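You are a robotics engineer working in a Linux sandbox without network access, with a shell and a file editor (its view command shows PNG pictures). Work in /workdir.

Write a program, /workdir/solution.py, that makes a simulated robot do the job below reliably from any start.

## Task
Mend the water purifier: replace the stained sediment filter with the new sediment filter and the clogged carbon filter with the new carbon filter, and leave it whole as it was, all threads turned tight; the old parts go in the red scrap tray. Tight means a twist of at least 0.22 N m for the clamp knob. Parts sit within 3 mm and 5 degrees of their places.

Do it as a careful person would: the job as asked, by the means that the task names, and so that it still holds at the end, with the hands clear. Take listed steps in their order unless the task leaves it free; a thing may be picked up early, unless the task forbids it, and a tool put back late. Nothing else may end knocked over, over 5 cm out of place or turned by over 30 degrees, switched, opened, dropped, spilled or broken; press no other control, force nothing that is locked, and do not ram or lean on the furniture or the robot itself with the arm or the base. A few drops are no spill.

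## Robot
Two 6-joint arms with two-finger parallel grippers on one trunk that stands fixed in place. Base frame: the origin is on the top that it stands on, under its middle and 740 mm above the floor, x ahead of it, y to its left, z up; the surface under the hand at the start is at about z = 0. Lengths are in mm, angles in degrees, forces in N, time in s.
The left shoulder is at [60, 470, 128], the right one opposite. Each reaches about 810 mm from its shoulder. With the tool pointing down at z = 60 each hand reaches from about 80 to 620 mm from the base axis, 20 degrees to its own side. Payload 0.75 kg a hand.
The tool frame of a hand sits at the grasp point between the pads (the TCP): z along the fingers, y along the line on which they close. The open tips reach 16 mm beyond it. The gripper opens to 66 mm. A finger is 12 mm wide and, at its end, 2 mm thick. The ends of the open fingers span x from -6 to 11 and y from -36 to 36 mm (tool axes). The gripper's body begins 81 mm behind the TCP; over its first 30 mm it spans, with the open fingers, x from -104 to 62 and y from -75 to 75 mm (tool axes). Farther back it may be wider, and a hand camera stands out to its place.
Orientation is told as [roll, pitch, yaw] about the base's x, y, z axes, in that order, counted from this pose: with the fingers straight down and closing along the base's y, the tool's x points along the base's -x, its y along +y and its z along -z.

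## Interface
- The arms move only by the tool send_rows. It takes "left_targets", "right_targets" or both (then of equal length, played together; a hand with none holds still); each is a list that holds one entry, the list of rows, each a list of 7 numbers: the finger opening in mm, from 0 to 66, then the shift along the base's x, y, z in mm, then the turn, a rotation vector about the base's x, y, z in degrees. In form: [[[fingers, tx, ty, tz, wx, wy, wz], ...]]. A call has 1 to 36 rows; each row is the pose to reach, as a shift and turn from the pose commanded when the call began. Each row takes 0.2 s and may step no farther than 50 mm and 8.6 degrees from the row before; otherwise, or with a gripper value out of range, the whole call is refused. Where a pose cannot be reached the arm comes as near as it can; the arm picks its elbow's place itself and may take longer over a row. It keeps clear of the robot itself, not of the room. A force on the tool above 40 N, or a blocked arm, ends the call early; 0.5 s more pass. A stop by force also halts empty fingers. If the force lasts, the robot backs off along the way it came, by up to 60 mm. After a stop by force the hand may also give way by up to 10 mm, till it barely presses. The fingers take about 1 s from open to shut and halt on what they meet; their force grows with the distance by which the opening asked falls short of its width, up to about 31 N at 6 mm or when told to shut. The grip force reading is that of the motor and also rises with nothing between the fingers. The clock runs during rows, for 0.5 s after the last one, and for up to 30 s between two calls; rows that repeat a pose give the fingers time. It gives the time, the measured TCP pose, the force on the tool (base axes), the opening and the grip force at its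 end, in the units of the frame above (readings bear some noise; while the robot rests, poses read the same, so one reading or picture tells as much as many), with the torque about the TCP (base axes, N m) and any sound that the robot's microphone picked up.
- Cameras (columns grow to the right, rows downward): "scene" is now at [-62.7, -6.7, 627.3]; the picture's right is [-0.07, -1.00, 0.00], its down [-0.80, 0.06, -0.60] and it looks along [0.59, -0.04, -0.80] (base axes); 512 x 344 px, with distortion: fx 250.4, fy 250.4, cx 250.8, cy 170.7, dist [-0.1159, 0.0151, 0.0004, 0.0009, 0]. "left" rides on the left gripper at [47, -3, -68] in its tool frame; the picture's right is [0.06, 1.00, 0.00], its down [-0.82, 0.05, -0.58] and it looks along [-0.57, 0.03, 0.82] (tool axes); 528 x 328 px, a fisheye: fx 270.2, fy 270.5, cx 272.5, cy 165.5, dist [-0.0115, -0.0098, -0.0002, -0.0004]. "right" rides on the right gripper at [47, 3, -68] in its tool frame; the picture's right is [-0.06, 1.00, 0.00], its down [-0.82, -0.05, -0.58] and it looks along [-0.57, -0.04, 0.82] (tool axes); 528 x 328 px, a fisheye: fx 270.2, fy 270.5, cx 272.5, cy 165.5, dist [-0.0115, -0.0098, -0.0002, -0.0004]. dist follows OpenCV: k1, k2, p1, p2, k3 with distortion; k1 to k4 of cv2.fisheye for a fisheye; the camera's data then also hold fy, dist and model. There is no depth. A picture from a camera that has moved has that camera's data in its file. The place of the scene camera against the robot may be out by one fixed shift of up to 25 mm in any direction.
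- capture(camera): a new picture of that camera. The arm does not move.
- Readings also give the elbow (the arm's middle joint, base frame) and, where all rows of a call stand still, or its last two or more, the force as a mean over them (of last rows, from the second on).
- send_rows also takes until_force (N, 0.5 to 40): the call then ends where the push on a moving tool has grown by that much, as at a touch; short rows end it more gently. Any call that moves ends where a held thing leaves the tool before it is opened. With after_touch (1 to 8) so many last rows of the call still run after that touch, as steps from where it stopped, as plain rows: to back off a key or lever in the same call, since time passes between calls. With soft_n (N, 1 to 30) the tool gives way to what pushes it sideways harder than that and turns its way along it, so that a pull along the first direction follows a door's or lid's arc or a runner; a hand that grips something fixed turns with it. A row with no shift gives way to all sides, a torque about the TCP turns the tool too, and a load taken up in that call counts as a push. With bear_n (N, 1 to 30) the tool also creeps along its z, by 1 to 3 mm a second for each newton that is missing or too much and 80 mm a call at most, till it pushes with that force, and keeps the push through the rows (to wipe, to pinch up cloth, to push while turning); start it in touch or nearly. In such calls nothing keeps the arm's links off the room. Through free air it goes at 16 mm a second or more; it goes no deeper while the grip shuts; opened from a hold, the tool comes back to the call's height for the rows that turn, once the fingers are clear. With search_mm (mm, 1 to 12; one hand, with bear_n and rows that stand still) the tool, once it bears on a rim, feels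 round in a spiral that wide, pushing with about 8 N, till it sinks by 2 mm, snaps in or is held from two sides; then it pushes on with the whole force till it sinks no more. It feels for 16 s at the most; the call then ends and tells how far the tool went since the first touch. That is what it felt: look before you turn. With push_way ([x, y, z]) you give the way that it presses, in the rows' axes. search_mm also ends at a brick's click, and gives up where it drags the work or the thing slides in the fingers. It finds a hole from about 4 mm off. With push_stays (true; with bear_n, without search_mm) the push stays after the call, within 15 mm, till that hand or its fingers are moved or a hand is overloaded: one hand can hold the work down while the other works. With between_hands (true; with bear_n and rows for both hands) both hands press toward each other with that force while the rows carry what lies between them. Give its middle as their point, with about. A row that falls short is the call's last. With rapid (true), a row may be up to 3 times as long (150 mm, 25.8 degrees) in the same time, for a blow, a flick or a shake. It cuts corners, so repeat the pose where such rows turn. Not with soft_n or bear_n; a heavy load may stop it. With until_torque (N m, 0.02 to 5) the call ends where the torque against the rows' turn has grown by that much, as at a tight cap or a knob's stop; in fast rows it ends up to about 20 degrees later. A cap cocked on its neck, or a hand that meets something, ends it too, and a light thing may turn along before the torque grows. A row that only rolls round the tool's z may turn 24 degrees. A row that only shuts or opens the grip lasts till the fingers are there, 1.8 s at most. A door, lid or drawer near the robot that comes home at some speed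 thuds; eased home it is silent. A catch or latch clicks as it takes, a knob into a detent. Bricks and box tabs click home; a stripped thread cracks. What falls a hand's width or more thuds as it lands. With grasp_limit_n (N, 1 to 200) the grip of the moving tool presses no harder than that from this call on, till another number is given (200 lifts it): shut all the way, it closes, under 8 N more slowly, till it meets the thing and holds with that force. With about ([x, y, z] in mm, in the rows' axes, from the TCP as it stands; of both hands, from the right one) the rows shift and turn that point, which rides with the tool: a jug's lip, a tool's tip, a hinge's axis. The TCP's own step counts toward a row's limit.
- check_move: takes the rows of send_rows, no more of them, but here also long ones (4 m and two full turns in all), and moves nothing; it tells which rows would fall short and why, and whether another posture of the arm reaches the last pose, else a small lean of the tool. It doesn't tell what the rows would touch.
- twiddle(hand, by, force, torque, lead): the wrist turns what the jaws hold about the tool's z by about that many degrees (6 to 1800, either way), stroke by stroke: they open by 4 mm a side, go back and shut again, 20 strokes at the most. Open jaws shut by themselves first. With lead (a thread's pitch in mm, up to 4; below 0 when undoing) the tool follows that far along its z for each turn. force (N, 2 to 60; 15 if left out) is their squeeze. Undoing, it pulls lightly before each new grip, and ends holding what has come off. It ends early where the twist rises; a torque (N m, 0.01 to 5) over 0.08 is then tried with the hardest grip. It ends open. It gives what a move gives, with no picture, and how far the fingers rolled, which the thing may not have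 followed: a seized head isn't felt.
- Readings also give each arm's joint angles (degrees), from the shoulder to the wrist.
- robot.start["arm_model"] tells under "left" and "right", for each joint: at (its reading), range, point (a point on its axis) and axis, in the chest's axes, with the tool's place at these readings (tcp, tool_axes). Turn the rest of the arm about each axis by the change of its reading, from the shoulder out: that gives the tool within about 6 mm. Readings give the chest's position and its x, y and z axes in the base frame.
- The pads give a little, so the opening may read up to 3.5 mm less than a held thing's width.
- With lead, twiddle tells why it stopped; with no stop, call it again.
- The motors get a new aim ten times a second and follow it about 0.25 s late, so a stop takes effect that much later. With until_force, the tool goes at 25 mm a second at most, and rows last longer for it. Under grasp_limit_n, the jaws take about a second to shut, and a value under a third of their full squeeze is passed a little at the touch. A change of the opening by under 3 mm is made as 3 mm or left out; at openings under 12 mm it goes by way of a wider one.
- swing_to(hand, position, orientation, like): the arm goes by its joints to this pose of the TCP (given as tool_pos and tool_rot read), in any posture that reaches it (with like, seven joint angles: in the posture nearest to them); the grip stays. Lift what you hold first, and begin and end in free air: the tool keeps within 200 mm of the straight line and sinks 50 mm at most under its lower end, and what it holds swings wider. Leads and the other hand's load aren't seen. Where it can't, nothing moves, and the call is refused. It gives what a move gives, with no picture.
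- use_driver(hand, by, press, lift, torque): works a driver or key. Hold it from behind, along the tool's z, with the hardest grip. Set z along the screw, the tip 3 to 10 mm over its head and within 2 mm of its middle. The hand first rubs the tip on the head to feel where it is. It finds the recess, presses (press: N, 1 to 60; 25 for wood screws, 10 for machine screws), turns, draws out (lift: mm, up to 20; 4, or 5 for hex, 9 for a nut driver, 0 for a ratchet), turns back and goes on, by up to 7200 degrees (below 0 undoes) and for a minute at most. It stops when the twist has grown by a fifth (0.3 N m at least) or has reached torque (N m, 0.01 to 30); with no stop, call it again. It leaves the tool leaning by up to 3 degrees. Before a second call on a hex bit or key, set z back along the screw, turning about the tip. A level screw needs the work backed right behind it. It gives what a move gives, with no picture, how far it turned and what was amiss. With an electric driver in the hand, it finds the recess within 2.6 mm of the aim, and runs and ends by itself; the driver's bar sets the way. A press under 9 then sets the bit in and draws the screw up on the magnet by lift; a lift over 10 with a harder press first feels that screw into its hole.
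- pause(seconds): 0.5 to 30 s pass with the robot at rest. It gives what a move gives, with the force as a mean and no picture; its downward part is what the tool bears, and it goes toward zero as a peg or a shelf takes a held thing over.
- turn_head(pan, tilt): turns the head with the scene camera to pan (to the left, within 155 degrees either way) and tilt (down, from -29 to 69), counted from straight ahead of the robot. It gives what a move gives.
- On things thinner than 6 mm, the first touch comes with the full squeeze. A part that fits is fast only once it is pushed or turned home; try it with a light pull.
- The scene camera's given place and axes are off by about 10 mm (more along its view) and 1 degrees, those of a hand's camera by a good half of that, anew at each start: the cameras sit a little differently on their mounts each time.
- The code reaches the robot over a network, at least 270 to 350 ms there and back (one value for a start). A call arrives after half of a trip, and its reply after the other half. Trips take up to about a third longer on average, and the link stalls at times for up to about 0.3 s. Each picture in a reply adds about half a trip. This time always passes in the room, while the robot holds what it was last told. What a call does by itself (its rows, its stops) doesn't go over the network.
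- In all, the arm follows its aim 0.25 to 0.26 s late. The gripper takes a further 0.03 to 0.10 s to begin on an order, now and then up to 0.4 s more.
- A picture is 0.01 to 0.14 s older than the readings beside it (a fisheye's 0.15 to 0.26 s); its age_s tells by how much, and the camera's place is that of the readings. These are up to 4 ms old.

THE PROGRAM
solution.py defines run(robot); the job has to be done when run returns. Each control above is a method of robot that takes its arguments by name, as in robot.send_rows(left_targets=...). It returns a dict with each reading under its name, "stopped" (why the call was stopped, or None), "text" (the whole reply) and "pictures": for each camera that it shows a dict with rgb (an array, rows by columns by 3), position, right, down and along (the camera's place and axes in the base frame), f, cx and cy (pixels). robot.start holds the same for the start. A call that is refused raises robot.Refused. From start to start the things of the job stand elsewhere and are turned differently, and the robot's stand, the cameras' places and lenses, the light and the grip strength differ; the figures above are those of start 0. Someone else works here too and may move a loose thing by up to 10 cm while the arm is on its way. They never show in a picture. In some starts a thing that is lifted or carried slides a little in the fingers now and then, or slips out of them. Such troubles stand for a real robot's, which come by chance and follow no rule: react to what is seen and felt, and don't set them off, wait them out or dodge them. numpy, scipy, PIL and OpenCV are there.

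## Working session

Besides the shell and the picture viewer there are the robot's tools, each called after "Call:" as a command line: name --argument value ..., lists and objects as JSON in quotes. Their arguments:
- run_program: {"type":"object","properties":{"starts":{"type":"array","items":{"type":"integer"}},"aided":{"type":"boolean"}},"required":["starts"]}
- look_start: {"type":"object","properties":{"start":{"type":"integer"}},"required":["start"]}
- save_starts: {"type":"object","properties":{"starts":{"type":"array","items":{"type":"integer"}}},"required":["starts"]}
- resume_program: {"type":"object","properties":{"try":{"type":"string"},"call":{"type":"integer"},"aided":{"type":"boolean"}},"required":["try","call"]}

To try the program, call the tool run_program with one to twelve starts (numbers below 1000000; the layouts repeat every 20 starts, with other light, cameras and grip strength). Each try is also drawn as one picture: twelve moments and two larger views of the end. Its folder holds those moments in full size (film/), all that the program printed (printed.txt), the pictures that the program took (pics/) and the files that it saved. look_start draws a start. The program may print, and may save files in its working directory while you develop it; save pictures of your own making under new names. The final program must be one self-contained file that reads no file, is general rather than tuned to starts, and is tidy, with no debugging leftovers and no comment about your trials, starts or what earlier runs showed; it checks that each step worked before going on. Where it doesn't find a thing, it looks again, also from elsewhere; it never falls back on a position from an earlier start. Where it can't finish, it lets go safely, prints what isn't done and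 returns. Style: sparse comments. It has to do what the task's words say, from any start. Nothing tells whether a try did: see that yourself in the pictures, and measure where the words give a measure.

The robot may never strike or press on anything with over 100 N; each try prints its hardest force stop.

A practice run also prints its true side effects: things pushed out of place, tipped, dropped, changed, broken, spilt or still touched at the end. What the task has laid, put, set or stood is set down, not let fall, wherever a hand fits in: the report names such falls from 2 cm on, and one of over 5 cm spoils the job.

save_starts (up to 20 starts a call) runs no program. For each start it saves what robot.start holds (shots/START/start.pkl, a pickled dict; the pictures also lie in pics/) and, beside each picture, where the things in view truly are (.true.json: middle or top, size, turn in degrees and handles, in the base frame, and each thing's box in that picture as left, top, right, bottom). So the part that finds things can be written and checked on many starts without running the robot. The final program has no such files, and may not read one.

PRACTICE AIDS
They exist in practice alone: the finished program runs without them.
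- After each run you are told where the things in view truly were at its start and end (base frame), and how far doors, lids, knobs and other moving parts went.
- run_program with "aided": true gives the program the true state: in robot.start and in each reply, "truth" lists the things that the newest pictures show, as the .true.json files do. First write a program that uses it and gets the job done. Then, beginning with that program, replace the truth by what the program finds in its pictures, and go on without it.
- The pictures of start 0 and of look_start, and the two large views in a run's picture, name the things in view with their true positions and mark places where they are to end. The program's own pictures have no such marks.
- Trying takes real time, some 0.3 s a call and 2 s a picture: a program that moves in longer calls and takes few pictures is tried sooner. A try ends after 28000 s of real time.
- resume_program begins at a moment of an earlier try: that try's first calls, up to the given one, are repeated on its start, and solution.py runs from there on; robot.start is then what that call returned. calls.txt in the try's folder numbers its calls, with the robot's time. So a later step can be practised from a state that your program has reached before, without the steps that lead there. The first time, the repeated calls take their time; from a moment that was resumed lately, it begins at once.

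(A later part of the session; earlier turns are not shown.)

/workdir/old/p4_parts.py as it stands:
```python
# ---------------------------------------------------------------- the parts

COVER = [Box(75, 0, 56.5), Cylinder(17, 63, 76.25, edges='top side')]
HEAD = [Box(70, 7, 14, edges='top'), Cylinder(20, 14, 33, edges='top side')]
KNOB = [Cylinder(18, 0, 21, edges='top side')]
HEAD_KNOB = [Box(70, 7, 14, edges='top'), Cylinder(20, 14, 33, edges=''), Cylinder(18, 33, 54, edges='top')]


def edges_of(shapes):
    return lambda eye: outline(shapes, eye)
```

```bash
cd /workdir && cat dev/p3_fit.py dev/p4_parts.py
```

```text
# ---------------------------------------------------------------- outline fitting

def line(a, b, spacing):
    a, b = np.asarray(a, float), np.asarray(b, float)
    n = max(2, int(norm(b - a) / spacing))
    return a + (b - a) * ((np.arange(n) + 0.5) / n)[:, None], np.tile(unit(b - a), (n, 1))


class Cylinder:
    def __init__(self, radius, z0, z1, at=(0, 0), edges='top side foot', solid=True):
        self.radius, self.z0, self.z1, self.edges, self.solid = radius, z0, z1, edges, solid
        self.at = np.array([*at, 0.0])

    def rim(self, z, n=24):
        a = np.arange(n) * 2 * np.pi / n
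        out = np.stack([np.cos(a), np.sin(a), 0 * a], 1)
        return self.at + self.radius * out + Z * z, np.cross(Z, out)

    def corners(self):
        return np.vstack([self.rim(self.z0)[0], self.rim(self.z1)[0]])

    def gap(self, points):
        return norm((points - self.at)[..., :2], axis=-1) - self.radius

    def outline(self, eye):
        n = int(max(12, 2.2 * self.radius))
        parts = [self.rim(z, n) for z, name in ((self.z1, 'top'), (self.z0, 'foot')) if name in self.edges]
        toward = eye - self.at
        distance = norm(toward[:2])
        if 'back' in self.edges:
            points, tangents = self.rim(self.z1, n)
            away = ((points - self.at) * (eye - points))[:, :2].sum(1) < 0
            parts.append((points[away], tangents[away]))
        if 'side' in self.edges and distance > self.radius + 2:
            for side in (1, -1):
                a = np.arctan2(toward[1], toward[0]) + side * np.arccos(self.radius / distance)
                p = self.at + self.radius * np.array([np.cos(a), np.sin(a), 0])
                parts.append(line(p + Z * self.z0, p + Z * self.z1, 4.0))
        return parts

    def crossing(self, points, rays):
        p, d = (points - self.at)[:, :2], rays[:, :2]
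        a, b = (d * d).sum(1) + 1e-9, (p * d).sum(1)
        root = np.sqrt(np.maximum(b * b - a * ((p * p).sum(1) - (self.radius - 0.3) ** 2), 0))
        return (-b - root) / a, (-b + root) / a


class Box:
    def __init__(self, half, z0, z1, at=(0, 0), edges='top side foot', solid=True, chamfer=3.0):
        self.half, self.z0, self.z1, self.edges, self.solid = np.ones(2) * half, z0, z1, edges, solid
        self.at, self.chamfer = np.array([*at, 0.0]), chamfer

    @property
    def plan(self):
        return self.at + np.array([[1, 1, 0], [-1, 1, 0], [-1, -1, 0], [1, -1, 0]]) * [*self.half, 0]

    def corners(self):
        return np.array([a + (b - a) * s + Z * z for a, b in zip(self.plan, np.roll(self.plan, 1, 0))
                         for s in np.arange(0, 1, 0.1) for z in (self.z0, self.z1)])

    def gap(self, points):
        return norm(np.maximum(np.abs((points - self.at)[..., :2]) - self.half, 0), axis=-1)

    def outline(self, eye):
        parts = []
        for a, b in zip(self.plan, np.roll(self.plan, -1, 0)):
            cut = unit(b - a) * self.chamfer
            for z, name in ((self.z1, 'top'), (self.z0, 'foot')):
                if name in self.edges or (name == 'top' and 'back' in self.edges and np.cross(b - a, eye - a)[2] > 0):
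                    parts.append(line(a + cut + Z * z, b - cut + Z * z, 4.0 if name == 'top' else 7.0))
            if 'side' in self.edges:
                parts.append(line(a + Z * self.z0, a + Z * self.z1, 6.0))
        return parts

    def crossing(self, points, rays):
        p, d = (points - self.at)[:, :2], rays[:, :2] + 1e-9
        a, b = (0.3 - self.half - p) / d, (self.half - 0.3 - p) / d
        return np.minimum(a, b).max(1), np.maximum(a, b).min(1)


class Model:
    """Solids and coloured spots about an origin at the thing's foot. It looks alike after a turn by period."""

    def __init__(self, shapes, spots, period):
        self.shapes, self.spots, self.period = shapes, spots, period
        corners = np.vstack([shape.corners() for shape in shapes])
        self.radius, self.height = norm(corners[:, :2], axis=1).max(), corners[:, 2].max()

    def joined(self, other, at):
        shapes = [copy.copy(shape) for shape in other.shapes]
        for shape in shapes:
            shape.at, shape.z0, shape.z1 = shape.at + [*at[:2], 0], shape.z0 + at[2], shape.z1 + at[2]
        return Model(self.shapes + shapes, self.spots + [(tint, points + at) for tint, points in other.spots], self.period)

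    def visible(self, points, eye):
        rays = eye - points + 1e-9
        seen = np.ones(len(points), bool)
        for shape in self.shapes:
            if shape.solid:
                first, last = shape.crossing(points, rays)
                low, high = np.sort([(z - points[:, 2]) / rays[:, 2] for z in (shape.z0 + 0.3, shape.z1 - 0.3)], 0)
                seen &= np.maximum(np.maximum(first, low), 0) >= np.minimum(np.minimum(last, high), 1)
        return seen

    def edges(self, eye):
        """Points and tangents of the edges that can be seen from eye."""
        points, tangents = (np.vstack(column) for column in zip(*(e for shape in self.shapes for e in shape.outline(eye))))
        seen = self.visible(points, eye)
        return points[seen], tangents[seen]

    def dots(self, eye):
        """The spots that can be seen from eye, and for each the index of its tint."""
        points = np.vstack([points for _, points in self.spots])
        tints = np.concatenate([[list(TINTS).index(tint)] * len(points) for tint, points in self.spots])
        seen = self.visible(points, eye)
        return points[seen], tints[seen]


def hide(picture, polygon, margin=3):
    mask = np.zeros(picture.clear.shape, np.uint8)
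    corners = [np.rint(np.clip(polygon, -2000, 2000)).astype(np.int32)]
    cv2.fillPoly(mask, corners, 1)
    cv2.polylines(mask, corners, True, 1, 2 * margin)
    picture.clear = picture.clear & (mask == 0)


def hide_hull(picture, points):
    hide(picture, cv2.convexHull(picture.project(points).astype(np.float32))[:, 0])


def hide_shapes(picture, shapes, T):
    for shape in shapes:
        hide_hull(picture, apply(T, shape.corners()))


def nudged(T, step):
    return T @ pose(step[:3], rot(step[3:]))


def difference(A, B):
    D = inv(A) @ B
    return np.concatenate([D[:3, 3], rotvec(D[:3, :3])])


def refine(picture, edges, T, prior, spread, reaches=(7, 4, 2.5, 2), sign=0):
    """Pull the pose T (camera frame) onto the picture's edges. Gives it, its share of matched edge and their count."""
    weight = 1 / np.asarray(spread, float) ** 2
    for reach in reaches:
        points, tangents = edges(inv(T)[:3, 3])
        uv, normals = picture.outline(apply(T, points), tangents @ T[:3, :3].T)
        shown = picture.shows(uv)
        if shown.sum() < 8:
            return T, 0.0, 0
        points, uv, normals = points[shown], uv[shown], normals[shown]
        offsets, strengths = picture.crossings(uv, normals, reach, sign)
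        index = np.arange(len(uv))
        for width in (reach * 0.7, reach * 0.45, reach * 0.3):
            moved = ((picture.project(apply(T, points)) - uv) * normals).sum(1)
            slopes = np.stack([((picture.project(apply(nudged(T, step), points)) - uv) * normals).sum(1) - moved
                               for step in np.eye(6) * 0.05], 1) / 0.05
            gaps = offsets - moved[:, None]
            votes = strengths / (1 + (gaps / width) ** 2)
            best = votes.argmax(1)
            gap, strength = gaps[index, best], strengths[index, best]
            trust = strength / (1 + (gap / width) ** 2) ** 2 / max(width, 1.0) ** 2
            T = nudged(T, np.linalg.solve(slopes.T @ (slopes * trust[:, None]) + np.diag(weight),
                                          slopes.T @ (trust * gap) - weight * difference(prior, T)))
    matched = np.minimum(strength / 0.45, 1) * np.exp(-0.5 * (gap / 1.0) ** 2)
    return T, matched.mean(), len(matched)


def slide(picture, edges, T, window, keep):
    """The best shifts of the outline across the picture, as (score, pose)."""
    points, tangents = edges(inv(T)[:3, 3])
    placed = apply(T, points)
    uv, normals = picture.outline(placed, tangents @ T[:3, :3].T)
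    near = (placed[:, 2] > 0) & (np.abs(uv - np.divide(picture.size, 2)) < np.divide(picture.size, 2) + window).all(1)
    if near.sum() < 8:
        return []
    uv, normals = uv[near], normals[near]
    way = np.rint(np.arctan2(normals[:, 1], normals[:, 0]) / np.pi * 8).astype(int) % 8
    steps = np.arange(-window, window + 1, 2)
    cols, rows = (np.clip(np.rint(uv[:, i, None] + steps).astype(int), 0, picture.size[i] - 1) for i in (0, 1))
    score = (picture.edge_maps[way[:, None, None], rows[:, :, None], cols[:, None, :]] - 0.2).sum(0) / np.sqrt(len(uv))
    peaks = np.argwhere(score == ndimage.maximum_filter(score, 5))
    middle = np.median(uv, 0)
    found = []
    for r, c in sorted(peaks, key=lambda rc: -score[tuple(rc)])[:keep]:
        turn = align(picture.rays(middle), picture.rays(middle + steps[[c, r]]))
        found.append((score[r, c], pose(R=turn) @ T))
    return found


def steps(limit, step):
    n = int(np.ceil(limit / step - 0.3))
    return np.linspace(-limit, limit, 2 * n + 1) if n > 0 else np.zeros(1)


def sweep(picture, model, camera, guess, radius, lift, turn, keep, edges=True):
    """Try level poses on a grid round the guess. Gives the best few as (score, pose)."""
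    eye = inv(camera)[:3, 3]
    grain = (3 if edges else 6) * norm(apply(guess, Z * model.height) - eye) / picture.focal[0]
    across = steps(radius, grain)
    shifts = np.stack(np.meshgrid(across, across, steps(lift, 2 * grain), indexing='ij'), -1)
    places = guess[:2, 3] + shifts[..., :2]
    inside = ((places > WORK_AREA[0]) & (places < WORK_AREA[1])).all(-1)
    offsets = (shifts @ camera[:3, :3].T)[..., None, :]
    yaws = steps(min(turn, model.period / 2), np.degrees(grain / model.radius) * (1.5 if edges else 2.5))
    scores = []
    for yaw in yaws:
        T = camera @ guess @ pose(R=rot(Z * yaw))
        points, tints = model.dots(inv(T)[:3, 3])
        thin = slice(None, None, len(points) // 50 + 1)
        score = 0.5 * picture.sample(picture.tints, tints[thin], apply(T, points[thin]) + offsets).mean(-1)
        if edges:
            points, tangents = model.edges(inv(T)[:3, 3])
            uv, normals = picture.outline(apply(T, points), tangents @ T[:3, :3].T)
            near = np.flatnonzero((np.abs(uv - picture.centre) < picture.centre + 40).all(1))
            near = near[::len(near) // 130 + 1]
            ways = np.rint(np.arctan2(normals[near, 1], normals[near, 0]) / np.pi * 8).astype(int) % 8
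            score += picture.sample(picture.edge_maps, ways, apply(T, points[near]) + offsets).sum(-1) / max(len(near), 30)
        score *= inside
        scores.append(ndimage.gaussian_filter(score, 0 if edges else 1))
    scores = np.array(scores)
    peaks = np.argwhere(scores == ndimage.maximum_filter(scores, 5))
    return [(scores[tuple(i)], shifted(guess, shifts[tuple(i[1:])]) @ pose(R=rot(Z * yaws[i[0]])))
            for i in peaks[np.argsort(-scores[tuple(peaks.T)])[:keep]]]


def tint_share(picture, model, T):
    points, tints = model.dots(inv(T)[:3, 3])
    shown = picture.shows(picture.project(apply(T, points)))
    return picture.sample(picture.tints, tints[shown], apply(T, points[shown])).mean() if shown.sum() > 2 else 0.0


def locate(picture, model, camera, guess, radius, lift, turn, lean):
    """Search a picture for a standing thing. Gives its pose in the camera frame and the shares of matched edge and tint."""
    guesses = [guess]
    near = 25 * norm(apply(camera @ guess, Z * model.height)) / picture.focal[0]
    if radius > near:
        guesses = [T for _, T in sweep(picture, model, camera, guess, radius, 0, turn, 3, edges=False)] + guesses
    starts = [start for T in guesses for start in sweep(picture, model, camera, T, min(radius, near), lift, turn, 2)]
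    spread = [15, 15, lift + 1, lean, lean, 5 if model.period else 0.01]
    fits = []
    for _, T in sorted(starts, key=lambda start: -start[0])[:4]:
        T, share, count = refine(picture, model.edges, camera @ T, camera @ T, spread, reaches=(5, 3.5, 2.5, 2))
        fits.append((T, share * min(count / 30, 1), tint_share(picture, model, T)))
    return max(fits, key=lambda fit: fit[1] + 0.5 * fit[2])


TIP_NEAR, TIP_FAR = np.array([8.69, 0.1, 16.08]), np.array([-1.49, -0.04, 15.91])
FINGER_INSIDE, FINGER_OUTSIDE = np.array([-0.364, 0.101, -1]), np.array([0.18, 0.509, -1])


def finger_outline(opening):
    parts = [line(TIP_NEAR + 20 * FINGER_OUTSIDE, TIP_NEAR + 1.5 * FINGER_OUTSIDE, 1.5),
             line(TIP_NEAR - X, TIP_FAR + X, 1.0),
             line(TIP_FAR + 1.5 * FINGER_INSIDE, TIP_FAR + 45 * FINGER_INSIDE, 2.5)]
    points, tangents = (np.vstack(column) for column in zip(*parts))
    points = points + Y * opening / 2
    return np.vstack([points, points * [1, -1, 1]]), np.vstack([tangents, tangents * [-1, 1, -1]])


def hide_fingers(picture, tool, opening):
    knuckle = TIP_NEAR + 19 * FINGER_OUTSIDE
    path = [knuckle + Y * 250, knuckle + Y * 60, knuckle, TIP_NEAR, TIP_FAR, TIP_FAR + 80 * FINGER_INSIDE]
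    points = np.vstack([np.linspace(a, b, 8) for a, b in zip(path, path[1:])]) + Y * opening / 2
    for side in (1, -1):
        uv = picture.project(apply(tool, points * [1, side, 1]))
        border = picture.centre[0] + side * 400
        hide(picture, np.vstack([uv, [uv[-1, 0], 400], [border, 400], [border, uv[0, 1]]]))


def find_fingers(picture, nominal, opening):
    """The tool's true pose in its camera's frame, from the fingers' outline."""
    edges = lambda eye: finger_outline(opening)
    nominal = nominal @ pose(X * 2.7)
    guesses = [shifted(nominal, Z * depth) for depth in (-14, -7, 0, 7, 14)]
    starts = sorted((s for guess in guesses for s in slide(picture, edges, guess, 36, 2)), key=lambda s: -s[0])
    fits = [refine(picture, edges, pose(T[:3, 3], nominal[:3, :3]), nominal, [5, 5, 7, 0.3, 0.3, 0.4], sign=-1)
            for _, T in starts[:4]]
    return max(fits, key=lambda fit: fit[1])[:2]


# ---------------------------------------------------------------- the parts

def circle(radius, z, n=8):
    return Cylinder(radius, z, z).rim(z, n)[0]


def square(half, z):
    return np.array([[x, y, z] for x in (-half, 0, half) for y in (-half, 0, half) if x or y], float)


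def filter_model(tint):
    spots = np.vstack([circle(5, 100, 4), circle(12, 100), *(circle(22, z, 5) for z in (35, 60))])
    return Model([Cylinder(22, 0, 96, edges='side foot back'), Cylinder(19.25, 96, 100, edges='top'),
                  *(Cylinder(22, z, z, edges='top', solid=False) for z in (74, 86))], [(tint, spots)], 0)


def tray_model(tint, height):
    spots = np.vstack([square(30, 4), square(58, 4), Box(70, 0, height - 3).corners()[1::2]])
    return Model([Box(75, 0, height, edges='top', solid=False, chamfer=16)], [(tint, spots)], 90)


COVER = Model([Box(75, 0, 56.5), Cylinder(17, 63, 76.25, edges='top side')],
              [('blue', np.vstack([circle(4, 78, 4), circle(11, 78, 12)])),
               ('white', np.vstack([square(35, 56.5), square(66, 56.5)]))], 90)
COVER_OUTLINE = Model([Box(74.6, 0, 53.5, edges='back side foot')], [], 90)
HEAD = Model([Box(70, 7, 13, edges='top foot'), Cylinder(20.5, 13, 33), Cylinder(4.6, 33, 33, edges='top', solid=False)],
             [('grey', np.vstack([circle(14, 33, 4), square(45, 13), square(64, 13)]))], 90)
KNOB = Model([Cylinder(18, 0, 21, edges='top side'), Cylinder(4.2, 21, 21, edges='top', solid=False)],
             [('black', np.vstack([circle(7, 21, 5), circle(13, 21, 10)]))], 0)

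SOCKETS = {'sediment': np.array([-38.0, -38, 26]), 'carbon': np.array([38.0, -38, 26]),
           'membrane': np.array([38.0, 38, 26]), 'mineral': np.array([-38.0, 38, 26])}
HEAD_SEAT, KNOB_SEAT, COVER_SEAT = Z * 119, Z * 152, Z * 125
PITCH, THREAD, SWEEP, TWIST = 1.25, 7.5, 330.0, 0.3
BASE = Box(74.5, 0, 26, edges='top', chamfer=8)
TAP, TAP_ANYWHERE = Box((32, 14), 0, 125, (100, 0), '', False), Cylinder(131, 0, 125, (0, 0), '', False)
ROD = Cylinder(4, 26, 164.5, edges='top side')
CLOSED_BODY = Model([BASE, TAP_ANYWHERE, ROD, Box(56, 26, 126, edges='')], [('white', square(69, 26))], 90)
STRIPPED_BODY = Model([*CLOSED_BODY.shapes[:3], *(Cylinder(22, 26, 126, at[:2], 'top') for at in SOCKETS.values())],
                      CLOSED_BODY.spots, 90)
OPEN_BODY = Model([BASE, TAP, ROD, *(Cylinder(27.75, 26, 37.5, at[:2], edges='top') for at in SOCKETS.values())],
                  [('white', square(69, 26))], 360)
OPEN_BODY = OPEN_BODY.joined(filter_model('green'), SOCKETS['membrane']).joined(filter_model('pink'), SOCKETS['mineral'])

ROBOT = [Cylinder(55, 0, 700), *(Cylinder(72, 0, 700, at[:2]) for at in SHOULDER.values())]


class Thing:
    """Something loose. The pads take it at the height contact, where it is width across; depth frees it from its seat."""

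    def __init__(self, name, own, contact=0.0, width=0.0, depth=0.0):
        self.name, self.own, self.contact, self.width, self.depth = name, own, contact, width, depth
        self.pose = upright(300, 0)
        self.parts = {}
        self.views = {}

    @property
    def model(self):
        return functools.reduce(lambda model, part: model.joined(part.own, self.parts[part][:3, 3]), self.parts, self.own)
```

```bash
cd /workdir && cat dev/p5_hand.py
```

```text
# ---------------------------------------------------------------- the hands

PAD = np.array([2.5, 0, 13])
LENS = np.array([47.0, 0, -68])
SIGHT = rot(-Y * 22) @ Z
SLACK = 12.0
AWKWARD = 60.0


class Trouble(Exception):
    pass


class Slipped(Trouble):
    pass


def jaws(opening):
    return np.array([(x, side * (opening / 2 + y), 16 - back) for back in range(0, 90, 14) for side in (1, -1)
                     for x in (-3 - 0.36 * back, 10 + 0.18 * back) for y in (0, min(3 + back / 2, 42))])


def hull(opening):
    """Points on the outside of the fingers, the gripper's body and the camera, in the tool frame."""
    body = itertools.product(np.linspace(-104, 62, 7), np.linspace(-75, 75, 7), [-81])
    return np.array([*jaws(opening), *body, *itertools.product((35, 66), (-20, 0, 20), [-60])])


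def holding(point, yaw, tilt):
    """The tool pose with the pads at a point."""
    return pose(point, pointing(yaw, tilt)) @ pose(-PAD)


YAWS = np.arange(0, 360, 15)
TURNS = np.array([upright(0, 0, 0, yaw) for yaw in YAWS])
HOLDS = np.array([[holding((0, 0, 0), yaw, tilt) for tilt in range(-40, 53, 4)] for yaw in YAWS])


class Hand:
    """One arm. Its pose is the reading, corrected by what its camera has shown of level things."""

    def __init__(self, robot, name, readings):
        self.robot, self.name, self.readings = robot, name, readings
        self.side = 1 if name == 'left' else -1
        self.opening = 66.0
        self.held, self.grasp = None, np.eye(4)
        self.skew = np.eye(3)
        self.rise = 0.0
        self.aim = DOWN if norm(rotvec(DOWN @ self.reading[:3, :3].T)) < 3 else self.reading[:3, :3]
        self.mount = inv(Picture(robot.start['pictures'][name]).pose) @ self.reading

    def read(self, key):
        return np.asarray(self.readings[f'{self.name}_{key}'], float)

    def call(self, control, **arguments):
        reply = getattr(self.robot, control)(**arguments)
        self.readings.update(reply)
        return reply

    @property
    def reading(self):
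        return pose(self.read('tool_pos'), Rotation.from_euler('xyz', self.read('tool_rot'), degrees=True).as_matrix() @ DOWN)

    @property
    def width(self):
        return float(self.read('gripper_width'))

    @property
    def spin(self):
        """The wrist's roll about the tool's z."""
        return -self.side * self.read('joint angles')[6]

    @property
    def outside(self):
        """Points on the hand and its load, in the tool frame."""
        load = [shape.corners() * [share, share, 1] for shape in self.held.own.shapes for share in (1, 0.6, 0.2)]
        return np.vstack([hull(self.width), apply(self.grasp, np.vstack(load))])

    def about_wrist(self, T, skew, rise):
        wrist = T[:3, 3] - T[:3, 2] * WRIST_TO_TCP
        swing = rot(Z * bearing(self.name, wrist))
        R = swing @ skew @ swing.T @ T[:3, :3]
        return pose(wrist + R[:, 2] * WRIST_TO_TCP + Z * rise, R)

    @property
    def pose(self):
        return self.about_wrist(self.reading, self.skew, self.rise)

    def level(self, seen, height):
        """Correct the pose by a level thing at a known height, seen at this pose in the tool frame."""
        T = self.reading
        swing = rot(Z * bearing(self.name, T[:3, 3] - T[:3, 2] * WRIST_TO_TCP))
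        self.skew = swing.T @ align((T @ seen)[:3, 2], Z) @ swing
        self.rise += height - (self.pose @ seen)[2, 3]

    def send(self, path, **options):
        """Play tool poses as rows. The command keeps the lead that it now has over the reading."""
        now = self.reading
        swing = rot(Z * bearing(self.name, now[:3, 3]))
        lead = swing.T @ self.aim @ now[:3, :3].T @ swing
        rows = []
        for T in path:
            T = self.about_wrist(T, self.skew.T, -self.rise)
            swing = rot(Z * bearing(self.name, T[:3, 3]))
            aim = swing @ lead @ swing.T @ T[:3, :3]
            turn = rotvec(aim @ self.aim.T)
            if rows and norm(turn) > 1 and norm(turn - rows[-1][4:]) > 180:
                turn = turn - 360 * unit(turn)
            rows.append([self.opening, *(T[:3, 3] - now[:3, 3]), *turn])
        reply = self.call('send_rows', **{f'{self.name}_targets': [np.round(rows, 3).tolist()]}, **options)
        now = self.reading
        if 'now the measured' in (reply['stopped'] or ''):
            aim = now[:3, :3]
        elif reply['stopped'] or norm(rotvec(aim @ now[:3, :3].T)) > 4:
            aim = swing @ lead @ swing.T @ now[:3, :3]
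        self.aim = aim
        if self.held and self.width < self.held.width - 12:
            raise Slipped(f'the {self.held.name} slipped out of the fingers')
        return reply

    def roll(self, target, by, climb=0.0, rate=20.0, **options):
        """Turn about the tool's own axis, starting from the pose target."""
        n = int(np.ceil(abs(by) / rate))
        shares = [*(np.arange(1, n + 1) / n), 1.0]
        return self.send([shifted(target, Z * climb * s) @ pose(R=rot(Z * by * s)) for s in shares], **options)

    def way(self, stations, step):
        """Rows through these poses, slower at both ends."""
        legs = list(zip([self.pose, *stations], stations))
        marks = np.cumsum([0] + [max(norm(B[:3, 3] - A[:3, 3]) / step,
                                     4 * norm(difference(A, between(self.name, A, B, 0.25))[3:]) / 7, 0.01) for A, B in legs])
        n = int(np.ceil(1.3 * marks[-1]))
        shares = np.arange(1, n + 1) / n
        places = np.interp(shares - 0.3 * np.sin(2 * np.pi * shares) / (2 * np.pi), marks / marks[-1], range(len(marks)))
        return [between(self.name, *legs[int(at)], at % 1) for at in np.minimum(places, len(legs) - 1e-6)]

    def shaken(self, path, sizes):
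        """The path with each joint shaken a little, which frees it from its friction."""
        shakes = np.outer(sizes * (-1) ** np.arange(len(path)), [1, 1, -1, 1, -1, 1])
        angles = [joints(self.name, T) for T in path]
        return [T @ inv(tool_at(self.name, q)) @ tool_at(self.name, q + shake) for T, q, shake in zip(path, angles, shakes)]

    def go(self, target, step=25.0, shake=False, via=(), **options):
        path = self.way([*via, target], step) + (self.shaken([target] * 12, np.linspace(0.9, 0.1, 12)) if shake else []) + [target]
        while True:
            reply = self.send(path[:36], **options)
            if len(path) <= 36 or reply['stopped']:
                return reply
            path = path[36:]
            path = self.way(path[:1], step) + path[1:]

    def settle(self, target, within, tries, step=25.0):
        for _ in range(tries):
            off = target[:3, 3] - self.pose[:3, 3]
            if norm(off * [1, 1, 0.25]) < within and norm(difference(self.pose, target)[3:]) < within:
                break
            self.go(shifted(target, -Z * np.clip(0.25 * off[2], -2, 2)), step, shake=True)

    def grip(self, opening):
        self.opening = float(opening)
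        return self.send([self.pose] * 3)

    def reachable(self, T):
        """The pose, drawn back toward the shoulder as far as the arm's span asks."""
        back = -(rot(Z * bearing(self.name, T[:3, 3])) @ X)
        for _ in range(60):
            if slack(self.name, T) > SLACK / 2:
                break
            T = shifted(T, 5 * back)
        return T

    def travel(self, target, height):
        """Up to a safe height, across, and down to the target."""
        start = self.pose
        for T in (shifted(T, Z * max(height - T[2, 3], 0)) for T in (start, target)):
            if min(norm(difference(T, end)) for end in (start, target)) > 8:
                self.go(self.reachable(T), 32)
        self.go(target, 32 if target[2, 3] > height - 8 else 20)

    def tilt_for(self, point, yaw):
        """The least tilt with which the pads reach a point."""
        for tilt in range(50):
            if slack(self.name, holding(point, yaw, tilt)) > SLACK:
                return tilt
        return 90

    def viewpoint(self, point, distance):
        for tilt in range(0 if norm((point - SHOULDER[self.name])[:2]) > 190 else -24, 60, 2):
            R = pointing(bearing(self.name, point), tilt)
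            T = pose(point - R @ (LENS + distance * SIGHT), R)
            if slack(self.name, T) > SLACK:
                break
        return T

    def picture(self):
        picture = Picture(self.robot.capture(camera=self.name)['pictures'][self.name])
        hide_fingers(picture, self.mount, self.width)
        return picture

    def calibrate(self):
        picture = Picture(self.robot.capture(camera=self.name)['pictures'][self.name])
        self.mount, share = find_fingers(picture, inv(picture.pose) @ self.reading, self.width)
        return share

    def look(self, thing, radius=12, lift=6, turn=4, picture=None):
        """Measure a standing thing near its last place. Tells whether it is there."""
        picture, model = picture or self.picture(), thing.model
        if self.held:
            hide_shapes(picture, self.held.own.shapes, self.mount @ self.grasp)
        T, share, tint = locate(picture, model, self.mount @ inv(self.pose), thing.pose, radius, lift, turn,
                                4 if model.period and not self.held else 1.5)
        seen = inv(self.mount) @ T
        found = share > (0.5 if tint > 0.45 else 0.68) and lean_of(self.pose @ seen) < 8
        if found:
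            self.adopt(thing, seen)
        return found

    def adopt(self, thing, seen):
        """Note where a standing thing is, given its pose in the tool frame."""
        self.level(seen, thing.pose[2, 3])
        T = self.pose @ seen
        thing.pose = upright(*T[:3, 3], yaw_of(T))
        thing.views[self.name] = thing.pose, self.skew, self.rise

    def recall(self, thing):
        """Take up again what this hand last measured at a thing."""
        if self.name in thing.views:
            thing.pose, self.skew, self.rise = thing.views[self.name]

    def inspect(self, picture=None):
        """Measure how the held thing sits in the fingers. Tells whether it could be seen."""
        picture = picture or self.picture()
        model = self.held.own
        guesses = [self.mount @ pose(PAD + Z * slid) @ pose(R=rot(Y * swing)) @ pose(-PAD) @ self.grasp
                   for slid in (0, 5) for swing in (0, -4, 4)]
        spread = [5, 5, 8, 6, 6, 6 if model.period else 0.01]
        T, share, count = max((refine(picture, model.edges, guess, guess, spread) for guess in guesses), key=lambda fit: fit[1])
        if share > 0.45:
            self.grasp = inv(self.mount) @ T
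        return share > 0.45
```

```bash
cd /workdir && cat dev/p6_job.py
```

```text
# ---------------------------------------------------------------- the table

class Table:
    """What stands where, and how the hands move things about."""

    def __init__(self, robot):
        self.robot = robot
        readings = dict(robot.start)
        self.hands = {name: Hand(robot, name, readings) for name in SHOULDER}
        self.purifier = Thing('purifier', CLOSED_BODY)
        self.standing, self.reserved = [self.purifier], []
        self.scene_shift, self.gaze = np.zeros(3), (0, 0)

    # ------------------------------------------------------------ finding things

    def scene(self):
        picture = Picture(self.robot.capture(camera='scene')['pictures']['scene'])
        picture.pose = shifted(picture.pose, self.scene_shift)
        return picture

    def face(self, pan, tilt):
        if norm(np.subtract(self.gaze, (pan, tilt))) > 0.1:
            self.robot.turn_head(pan=float(pan), tilt=float(tilt))
            self.gaze = pan, tilt

    def spot(self, picture, thing, radius, lift=0):
        """Search the scene camera's picture for a thing. Gives its pose, or None."""
        T, share, tint = locate(picture, thing.model, inv(picture.pose), thing.pose, radius, lift, 180, 1)
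        if share < 0.45 or tint < 0.4:
            return None
        T, eye = picture.pose @ T, picture.pose[:3, 3]
        top = apply(T, Z * thing.model.height)
        level = eye + (top - eye) * (thing.pose[2, 3] + thing.model.height - eye[2]) / (top[2] - eye[2])
        turn = wrap(yaw_of(T) - yaw_of(thing.pose), thing.model.period or 1)
        thing.pose = upright(*level[:2], thing.pose[2, 3], yaw_of(thing.pose) + turn)
        thing.views = {}
        return T

    def find(self, thing, radius=130):
        """Look for a thing with the scene camera, from several directions if need be."""
        self.clear()
        pan = np.clip(heading(thing.pose[:2, 3] + [60, 0]), -70, 70)
        for turn, reach in ((None, radius), ((pan, 62), radius), ((pan / 2, 50), 480), ((35, 62), 480), ((-35, 62), 480)):
            if turn:
                self.face(*turn)
            if self.spot(self.scene(), thing, reach) is not None:
                return
        raise Trouble(f'the {thing.name} is not to be seen')

    def sight(self, hand, thing):
        """Go and look at a thing from some way off; find it anew if it is not there."""
        self.clear(hand)
        hand.recall(thing)
        for distance in (190, 230, 160):
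            hand.travel(hand.viewpoint(apply(thing.pose, Z * thing.model.height), distance), self.headroom(hand))
            if hand.look(thing, 55, 15, 8):
                return
            self.find(thing)
        raise Trouble(f'the {hand.name} hand cannot make out the {thing.name}')

    # ------------------------------------------------------------ room

    def headroom(self, hand):
        """The TCP's height at which the hand and its load pass over everything."""
        return (hand.grasp[2, 3] if hand.held else 16) + self.purifier.model.height + 25

    def clear(self, but=None):
        for hand in self.hands.values():
            rest = np.array([250, hand.side * 400, 300])
            if hand is not but and norm(hand.pose[:3, 3] - rest) > 40:
                R = rot(-Z * bearing(hand.name, hand.pose[:3, 3])) @ hand.pose[:3, :3] if hand.held else DOWN
                hand.travel(pose(rest, rot(Z * bearing(hand.name, rest)) @ R), self.headroom(hand))

    def gaps(self, points, but=None):
        """For each solid on the table, the points' level distances from it and the height of its top."""
        for thing in self.standing:
            shapes = [(thing.pose, shape) for shape in thing.own.shapes if thing is not but]
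            shapes += [(thing.pose @ at, shape) for part, at in thing.parts.items() if part is not but for shape in part.own.shapes]
            for T, shape in shapes:
                yield np.maximum(shape.gap(apply(inv(T), points)), 0), T[2, 3] + shape.z1

    def costs(self, hand, thing, tools):
        """How awkward it is to hold a thing in each of these tool poses. Over AWKWARD it cannot be done."""
        outside = hull(thing.width + 20)
        points = outside @ tools[:, :3, :3].transpose(0, 2, 1) + tools[:, None, :3, 3]
        room = np.min([np.hypot(gap, np.maximum(points[..., 2] - top, 0)).min(1) for gap, top in self.gaps(points, thing)]
                      + [shape.gap(points).min(1) for shape in ROBOT], 0)
        angles = np.array([joints(hand.name, T) for T in tools])
        spin = np.abs([spin_of(hand.name, T) for T in tools])
        lean = np.degrees(np.arccos(np.clip(-tools[:, 2, 2], -1, 1)))
        faults = [5 * (3 - room), 3 * (np.minimum(0.15 * norm(outside - PAD, axis=1), 12) - points[..., 2]).max(1),
                  np.maximum(JOINT_RANGE[0] - angles, angles - JOINT_RANGE[1]).max(1), lean - 55, (spin - 75) / 20,
                  [SLACK - slack(hand.name, shifted(T, Z * 30)) for T in tools]]
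        return np.maximum(20 - room, 0) + 0.08 * spin + 0.4 * lean + 3 * np.maximum(faults, 0).sum(0)

    def hold_costs(self, hand, thing, place):
        tools = place @ pose(Z * thing.contact) @ HOLDS
        return self.costs(hand, thing, tools.reshape(-1, 4, 4)).reshape(HOLDS.shape[:2])

    def turn_costs(self, thing):
        """A round thing may be set down turned by any of TURNS; a square one by quarters, but rather not."""
        return np.where(YAWS % 90, np.inf, 6 * (YAWS > 0)) if thing.own.period else 0 * YAWS

    def choose(self, hand, thing, goal):
        """The hold that best suits both a thing's place and its goal, as (cost, tool pose in the thing's frame)."""
        here, there = (self.hold_costs(hand, thing, place) for place in (self.pose_of(thing), goal))
        there = np.min([np.roll(there, -i, 0) + cost for i, cost in enumerate(self.turn_costs(thing))], 0)
        costs = 0.85 * np.maximum(here, there) + 0.15 * np.minimum(here, there)
        return costs.min(), pose(Z * thing.contact) @ HOLDS[np.unravel_index(costs.argmin(), costs.shape)]

    def facing(self, hand, place):
        """The turn with which the held thing is best brought to a place."""
        return TURNS[np.argmin(self.costs(hand, hand.held, place @ TURNS @ inv(hand.grasp)) + self.turn_costs(hand.held))]

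    def best_hand(self, thing, place):
        return min(self.hands.values(), key=lambda hand: self.hold_costs(hand, thing, place).min())

    def free_places(self, thing, hands):
        """Places on the table near the robot and in reach of these hands, and their merits; the roomiest first."""
        ways = circle(1, 0, 36)[:, :2]
        outlines = [apply(other.pose, np.vstack([shape.corners() for shape in other.own.shapes]))
                    for other in self.standing + self.reserved if other is not thing] + [shape.corners() for shape in ROBOT]
        bounds = [(outline[:, :2] @ ways.T).max(0) for outline in outlines]
        places = np.array([(x, y) for x in range(20, 360, 10) for y in range(-400, 401, 10)], float)
        reach = np.array([norm(places - SHOULDER[hand.name][:2], axis=1) for hand in hands])
        strain = np.interp(reach, [120, 240, 560, 610, 900], [120, 0, 0, 12, 600]).sum(0) + 0.03 * places[:, 0]
        if len(set(hands)) > 1:
            strain += np.maximum(150 - norm(places, axis=1), 0)
        spans = [(apply(turn, thing.own.shapes[0].corners())[:, :2] @ ways.T).min(0) for turn in TURNS]
        room = np.array([np.min([(places @ ways.T + span - bound).max(1) for bound in bounds], 0) for span in spans])
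        merits = np.minimum(room, (45 if thing.own.period else 60) + room / 10) - strain - 1000 * (room < 10)
        if room.max() < 10:
            raise Trouble(f'there is no room to put the {thing.name} down')
        ranks = np.unique(np.geomspace(1, 6000, 900).astype(int))
        turns, spots = np.unravel_index(np.argsort(-merits, None)[ranks], merits.shape)
        return np.array([upright(*places[i], 0, YAWS[k]) for k, i in zip(turns, spots)]), merits[turns, spots]

    def carry(self, hand, target):
        """Take the load to a tool pose, low over the table but clear of all that stands on it."""
        start, outside = hand.pose, hand.outside
        shares = np.linspace(0, 1, 31)
        straight = np.array([between(hand.name, start, target, s) for s in shares])
        aside = unit(np.cross(Z, (target - start)[:3, 3]))
        routes = []
        for bulge in range(-180, 181, 30):
            way = straight.copy()
            way[:, :3, 3] = (way[:, :3, 3] + np.outer(np.sin(np.pi * shares), aside * bulge)) * [1, 1, 0]
            points = outside @ way[:, :3, :3].transpose(0, 2, 1) + way[:, None, :3, 3]
            ground = np.max([top * (gap < 20) for gap, top in self.gaps(points)], 0)
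            floor = (ground + 20 - points[..., 2]).max(1)
            floor[[0, -1]] = np.maximum(floor[[0, -1]], [start[2, 3], target[2, 3]])
            run = np.cumsum([0, *norm(np.diff(way[:, :3, 3], axis=0), axis=1)])
            way[:, 2, 3] = (floor - 1.3 * np.abs(run[:, None] - run)).max(1)
            trespass = np.maximum(35 - np.min([shape.gap(points).min(1) for shape in ROBOT], 0), 0)
            trespass += np.maximum(way[:, 0, 3] - max(start[0, 3], target[0, 3]) - 15, 0) + np.maximum(-way[:, 0, 3], 0)
            trespass += [max(SLACK / 2 - slack(hand.name, T), 0) / 4 for T in way]
            routes.append((run[-1] * (100 + (way[:, 2, 3] + points[..., 2].min(1)).mean()) / 100 + 2 * trespass.sum(), way))
        way = min(routes, key=lambda route: route[0])[1]
        hand.go(target, 30, via=[hand.reachable(T) for T in way])

    # ------------------------------------------------------------ taking and putting

    def host(self, thing):
        return next((other for other in self.standing if thing in other.parts), thing)

    def pose_of(self, thing):
        host = self.host(thing)
        return host.pose @ host.parts.get(thing, np.eye(4))

    def close_in(self, hand, thing, hold):
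        """Bring the open fingers round a thing, measuring on the way."""
        target = lambda: self.pose_of(thing) @ hold
        over = thing.own.height - thing.contact + 3
        hand.opening = min(thing.width + 20, 66)
        first = target() @ pose(-Z * (over + 25))
        hand.go(first, 20, via=[hand.reachable(shifted(first, Z * np.clip(hand.pose[2, 3] - first[2, 3], 0, 60)))])
        for _ in range(4):
            if not hand.look(self.host(thing), 18, 8, 5):
                raise Trouble(f'the {thing.name} is not where it was seen')
            above = target() @ pose(-Z * (over + 12))
            if norm(difference(above, hand.pose)[:2]) < 2.5:
                break
            hand.settle(above, 1.5, 2)
        for _ in range(4):
            hand.settle(target(), 1.1, 3, step=8)
            if not hand.look(self.host(thing), 6, 4, 2):
                raise Trouble(f'the {thing.name} is not where it was seen')
            if (np.abs(difference(target(), hand.pose)[:3]) < [2, 2, 4.4]).all():
                return
        raise Trouble(f'the {hand.name} hand does not get to the {thing.name}')

    def seize(self, hand, thing):
        hand.grip(0)
        if abs(hand.width - thing.width) > 4.5:
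            raise Trouble(f'the fingers did not close on the {thing.name}')
        thing.pose = self.pose_of(thing)
        hand.held, hand.grasp = thing, inv(hand.pose) @ thing.pose
        hand.grasp[1, 3] = 0
        self.host(thing).parts.pop(thing, None)
        self.standing = [other for other in self.standing if other is not thing]

    def lift(self, hand, by):
        hand.go(shifted(hand.pose, Z * by), 7)

    def release(self, hand):
        thing, hand.held = hand.held, None
        hand.grip(min(thing.width + 20, 66))
        hand.go(hand.pose @ pose(-Z * (thing.own.height - thing.contact + 25)), 8)

    def set_down(self, hand, place):
        thing = hand.held
        self.carry(hand, shifted(place, Z * 30) @ inv(hand.grasp))
        hand.inspect()
        hand.go(shifted(place, Z * 16) @ inv(hand.grasp), 8)
        before, left = np.inf, self.bear(hand, place, 11)
        while before - left > 1.5 and left > -15:
            before, left = left, self.bear(hand, place, 6)
        if left > 15:
            raise Trouble(f'the {thing.name} does not come down')
        T = hand.pose @ hand.grasp
        hand.rise += place[2, 3] - T[2, 3]
        thing.pose, thing.views = upright(*T[:2, 3], place[2, 3], yaw_of(T)), {}
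        self.standing.append(thing)
        self.release(hand)
        hand.look(thing)

    def park(self, hand, *others):
        """Set the load down on a free place, where the other hands can reach it too."""
        places, merits = self.free_places(hand.held, [hand, *others])
        self.set_down(hand, places[np.argmax(merits - self.costs(hand, hand.held, places @ inv(hand.grasp)))])

    def pick(self, hand, thing, goal):
        """Take a thing up in a way that suits the place where it is to go."""
        self.sight(hand, self.host(thing))
        cost, hold = self.choose(hand, thing, goal)
        if cost > AWKWARD:
            raise Trouble(f'the {hand.name} hand has no way to take the {thing.name}')
        seat = self.purifier.parts.get(thing)
        self.close_in(hand, thing, hold)
        self.seize(hand, thing)
        self.lift(hand, 24 if seat is None else thing.depth)
        if seat is not None and seat[:2, 3].any():
            hand.go(shifted(hand.pose, self.purifier.pose[:3, :3] @ (seat[:3, 3] * [0.8, 0.8, 0])), 15)

    def put_aside(self, hand, thing, *others):
        self.pick(hand, thing, self.free_places(thing, [hand, *others])[0][0])
        self.park(hand, *others)

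    def fetch(self, hand, thing, goal):
        """Get a thing into a hand that is to bring it to the goal. If it stands badly for that, it is moved first."""
        other = self.best_hand(thing, self.pose_of(thing))
        apart = max(self.hold_costs(other, thing, self.pose_of(thing)).min(), self.hold_costs(hand, thing, goal).min())
        if self.choose(hand, thing, goal)[0] > min(apart + (14 if thing.own.period else 6), AWKWARD):
            self.put_aside(other, thing, hand)
        self.pick(hand, thing, goal)

    def bear(self, hand, seat, rows, force=3, stir=0.0, twist=0.0, **options):
        """Let the load sink onto what is under it, stirring and twisting it if asked. Gives its height over the seat."""
        start = hand.pose
        middle = (start @ hand.grasp)[:3, 3]
        path = []
        for i in range(rows):
            size = np.sin(np.pi * (i + 1) / rows)
            aside = rot(Z * 55 * i) @ X * stir * size
            path.append(pose(middle + aside, rot(Z * twist * size * np.sin(0.6 * i))) @ pose(-middle) @ start)
        hand.send(path, bear_n=force, push_way=[0, 0, -1], **options)
        print('        ', rows, force, stir, twist, options, (inv(seat) @ hand.pose @ hand.grasp)[:3, 3])
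        return (hand.pose @ hand.grasp)[2, 3] - seat[2, 3]

    def sink(self, hand, seat, rim):
        """Ease the load down into its seat. If it misses the way in, it stops rim above it. Tells whether it went home."""
        left = (hand.pose @ hand.grasp)[2, 3] - seat[2, 3]
        left, searched = self.bear(hand, seat, min(int(left / 2.2) + 3, 30)), False
        for _ in range(5):
            if left < min(rim / 2, 4):
                return True
            before, left = left, self.bear(hand, seat, 20, 5, 2.5, 4 if left < 12 and hand.held.own.period else 0)
            if before - left < 1.5 and left > min(rim / 2, 4):
                if searched or left < rim - 4:
                    return False
                left, searched = self.bear(hand, seat, 3, 4, search_mm=6), True
                hand.send([hand.pose] * 6, soft_n=2)
        return False
```

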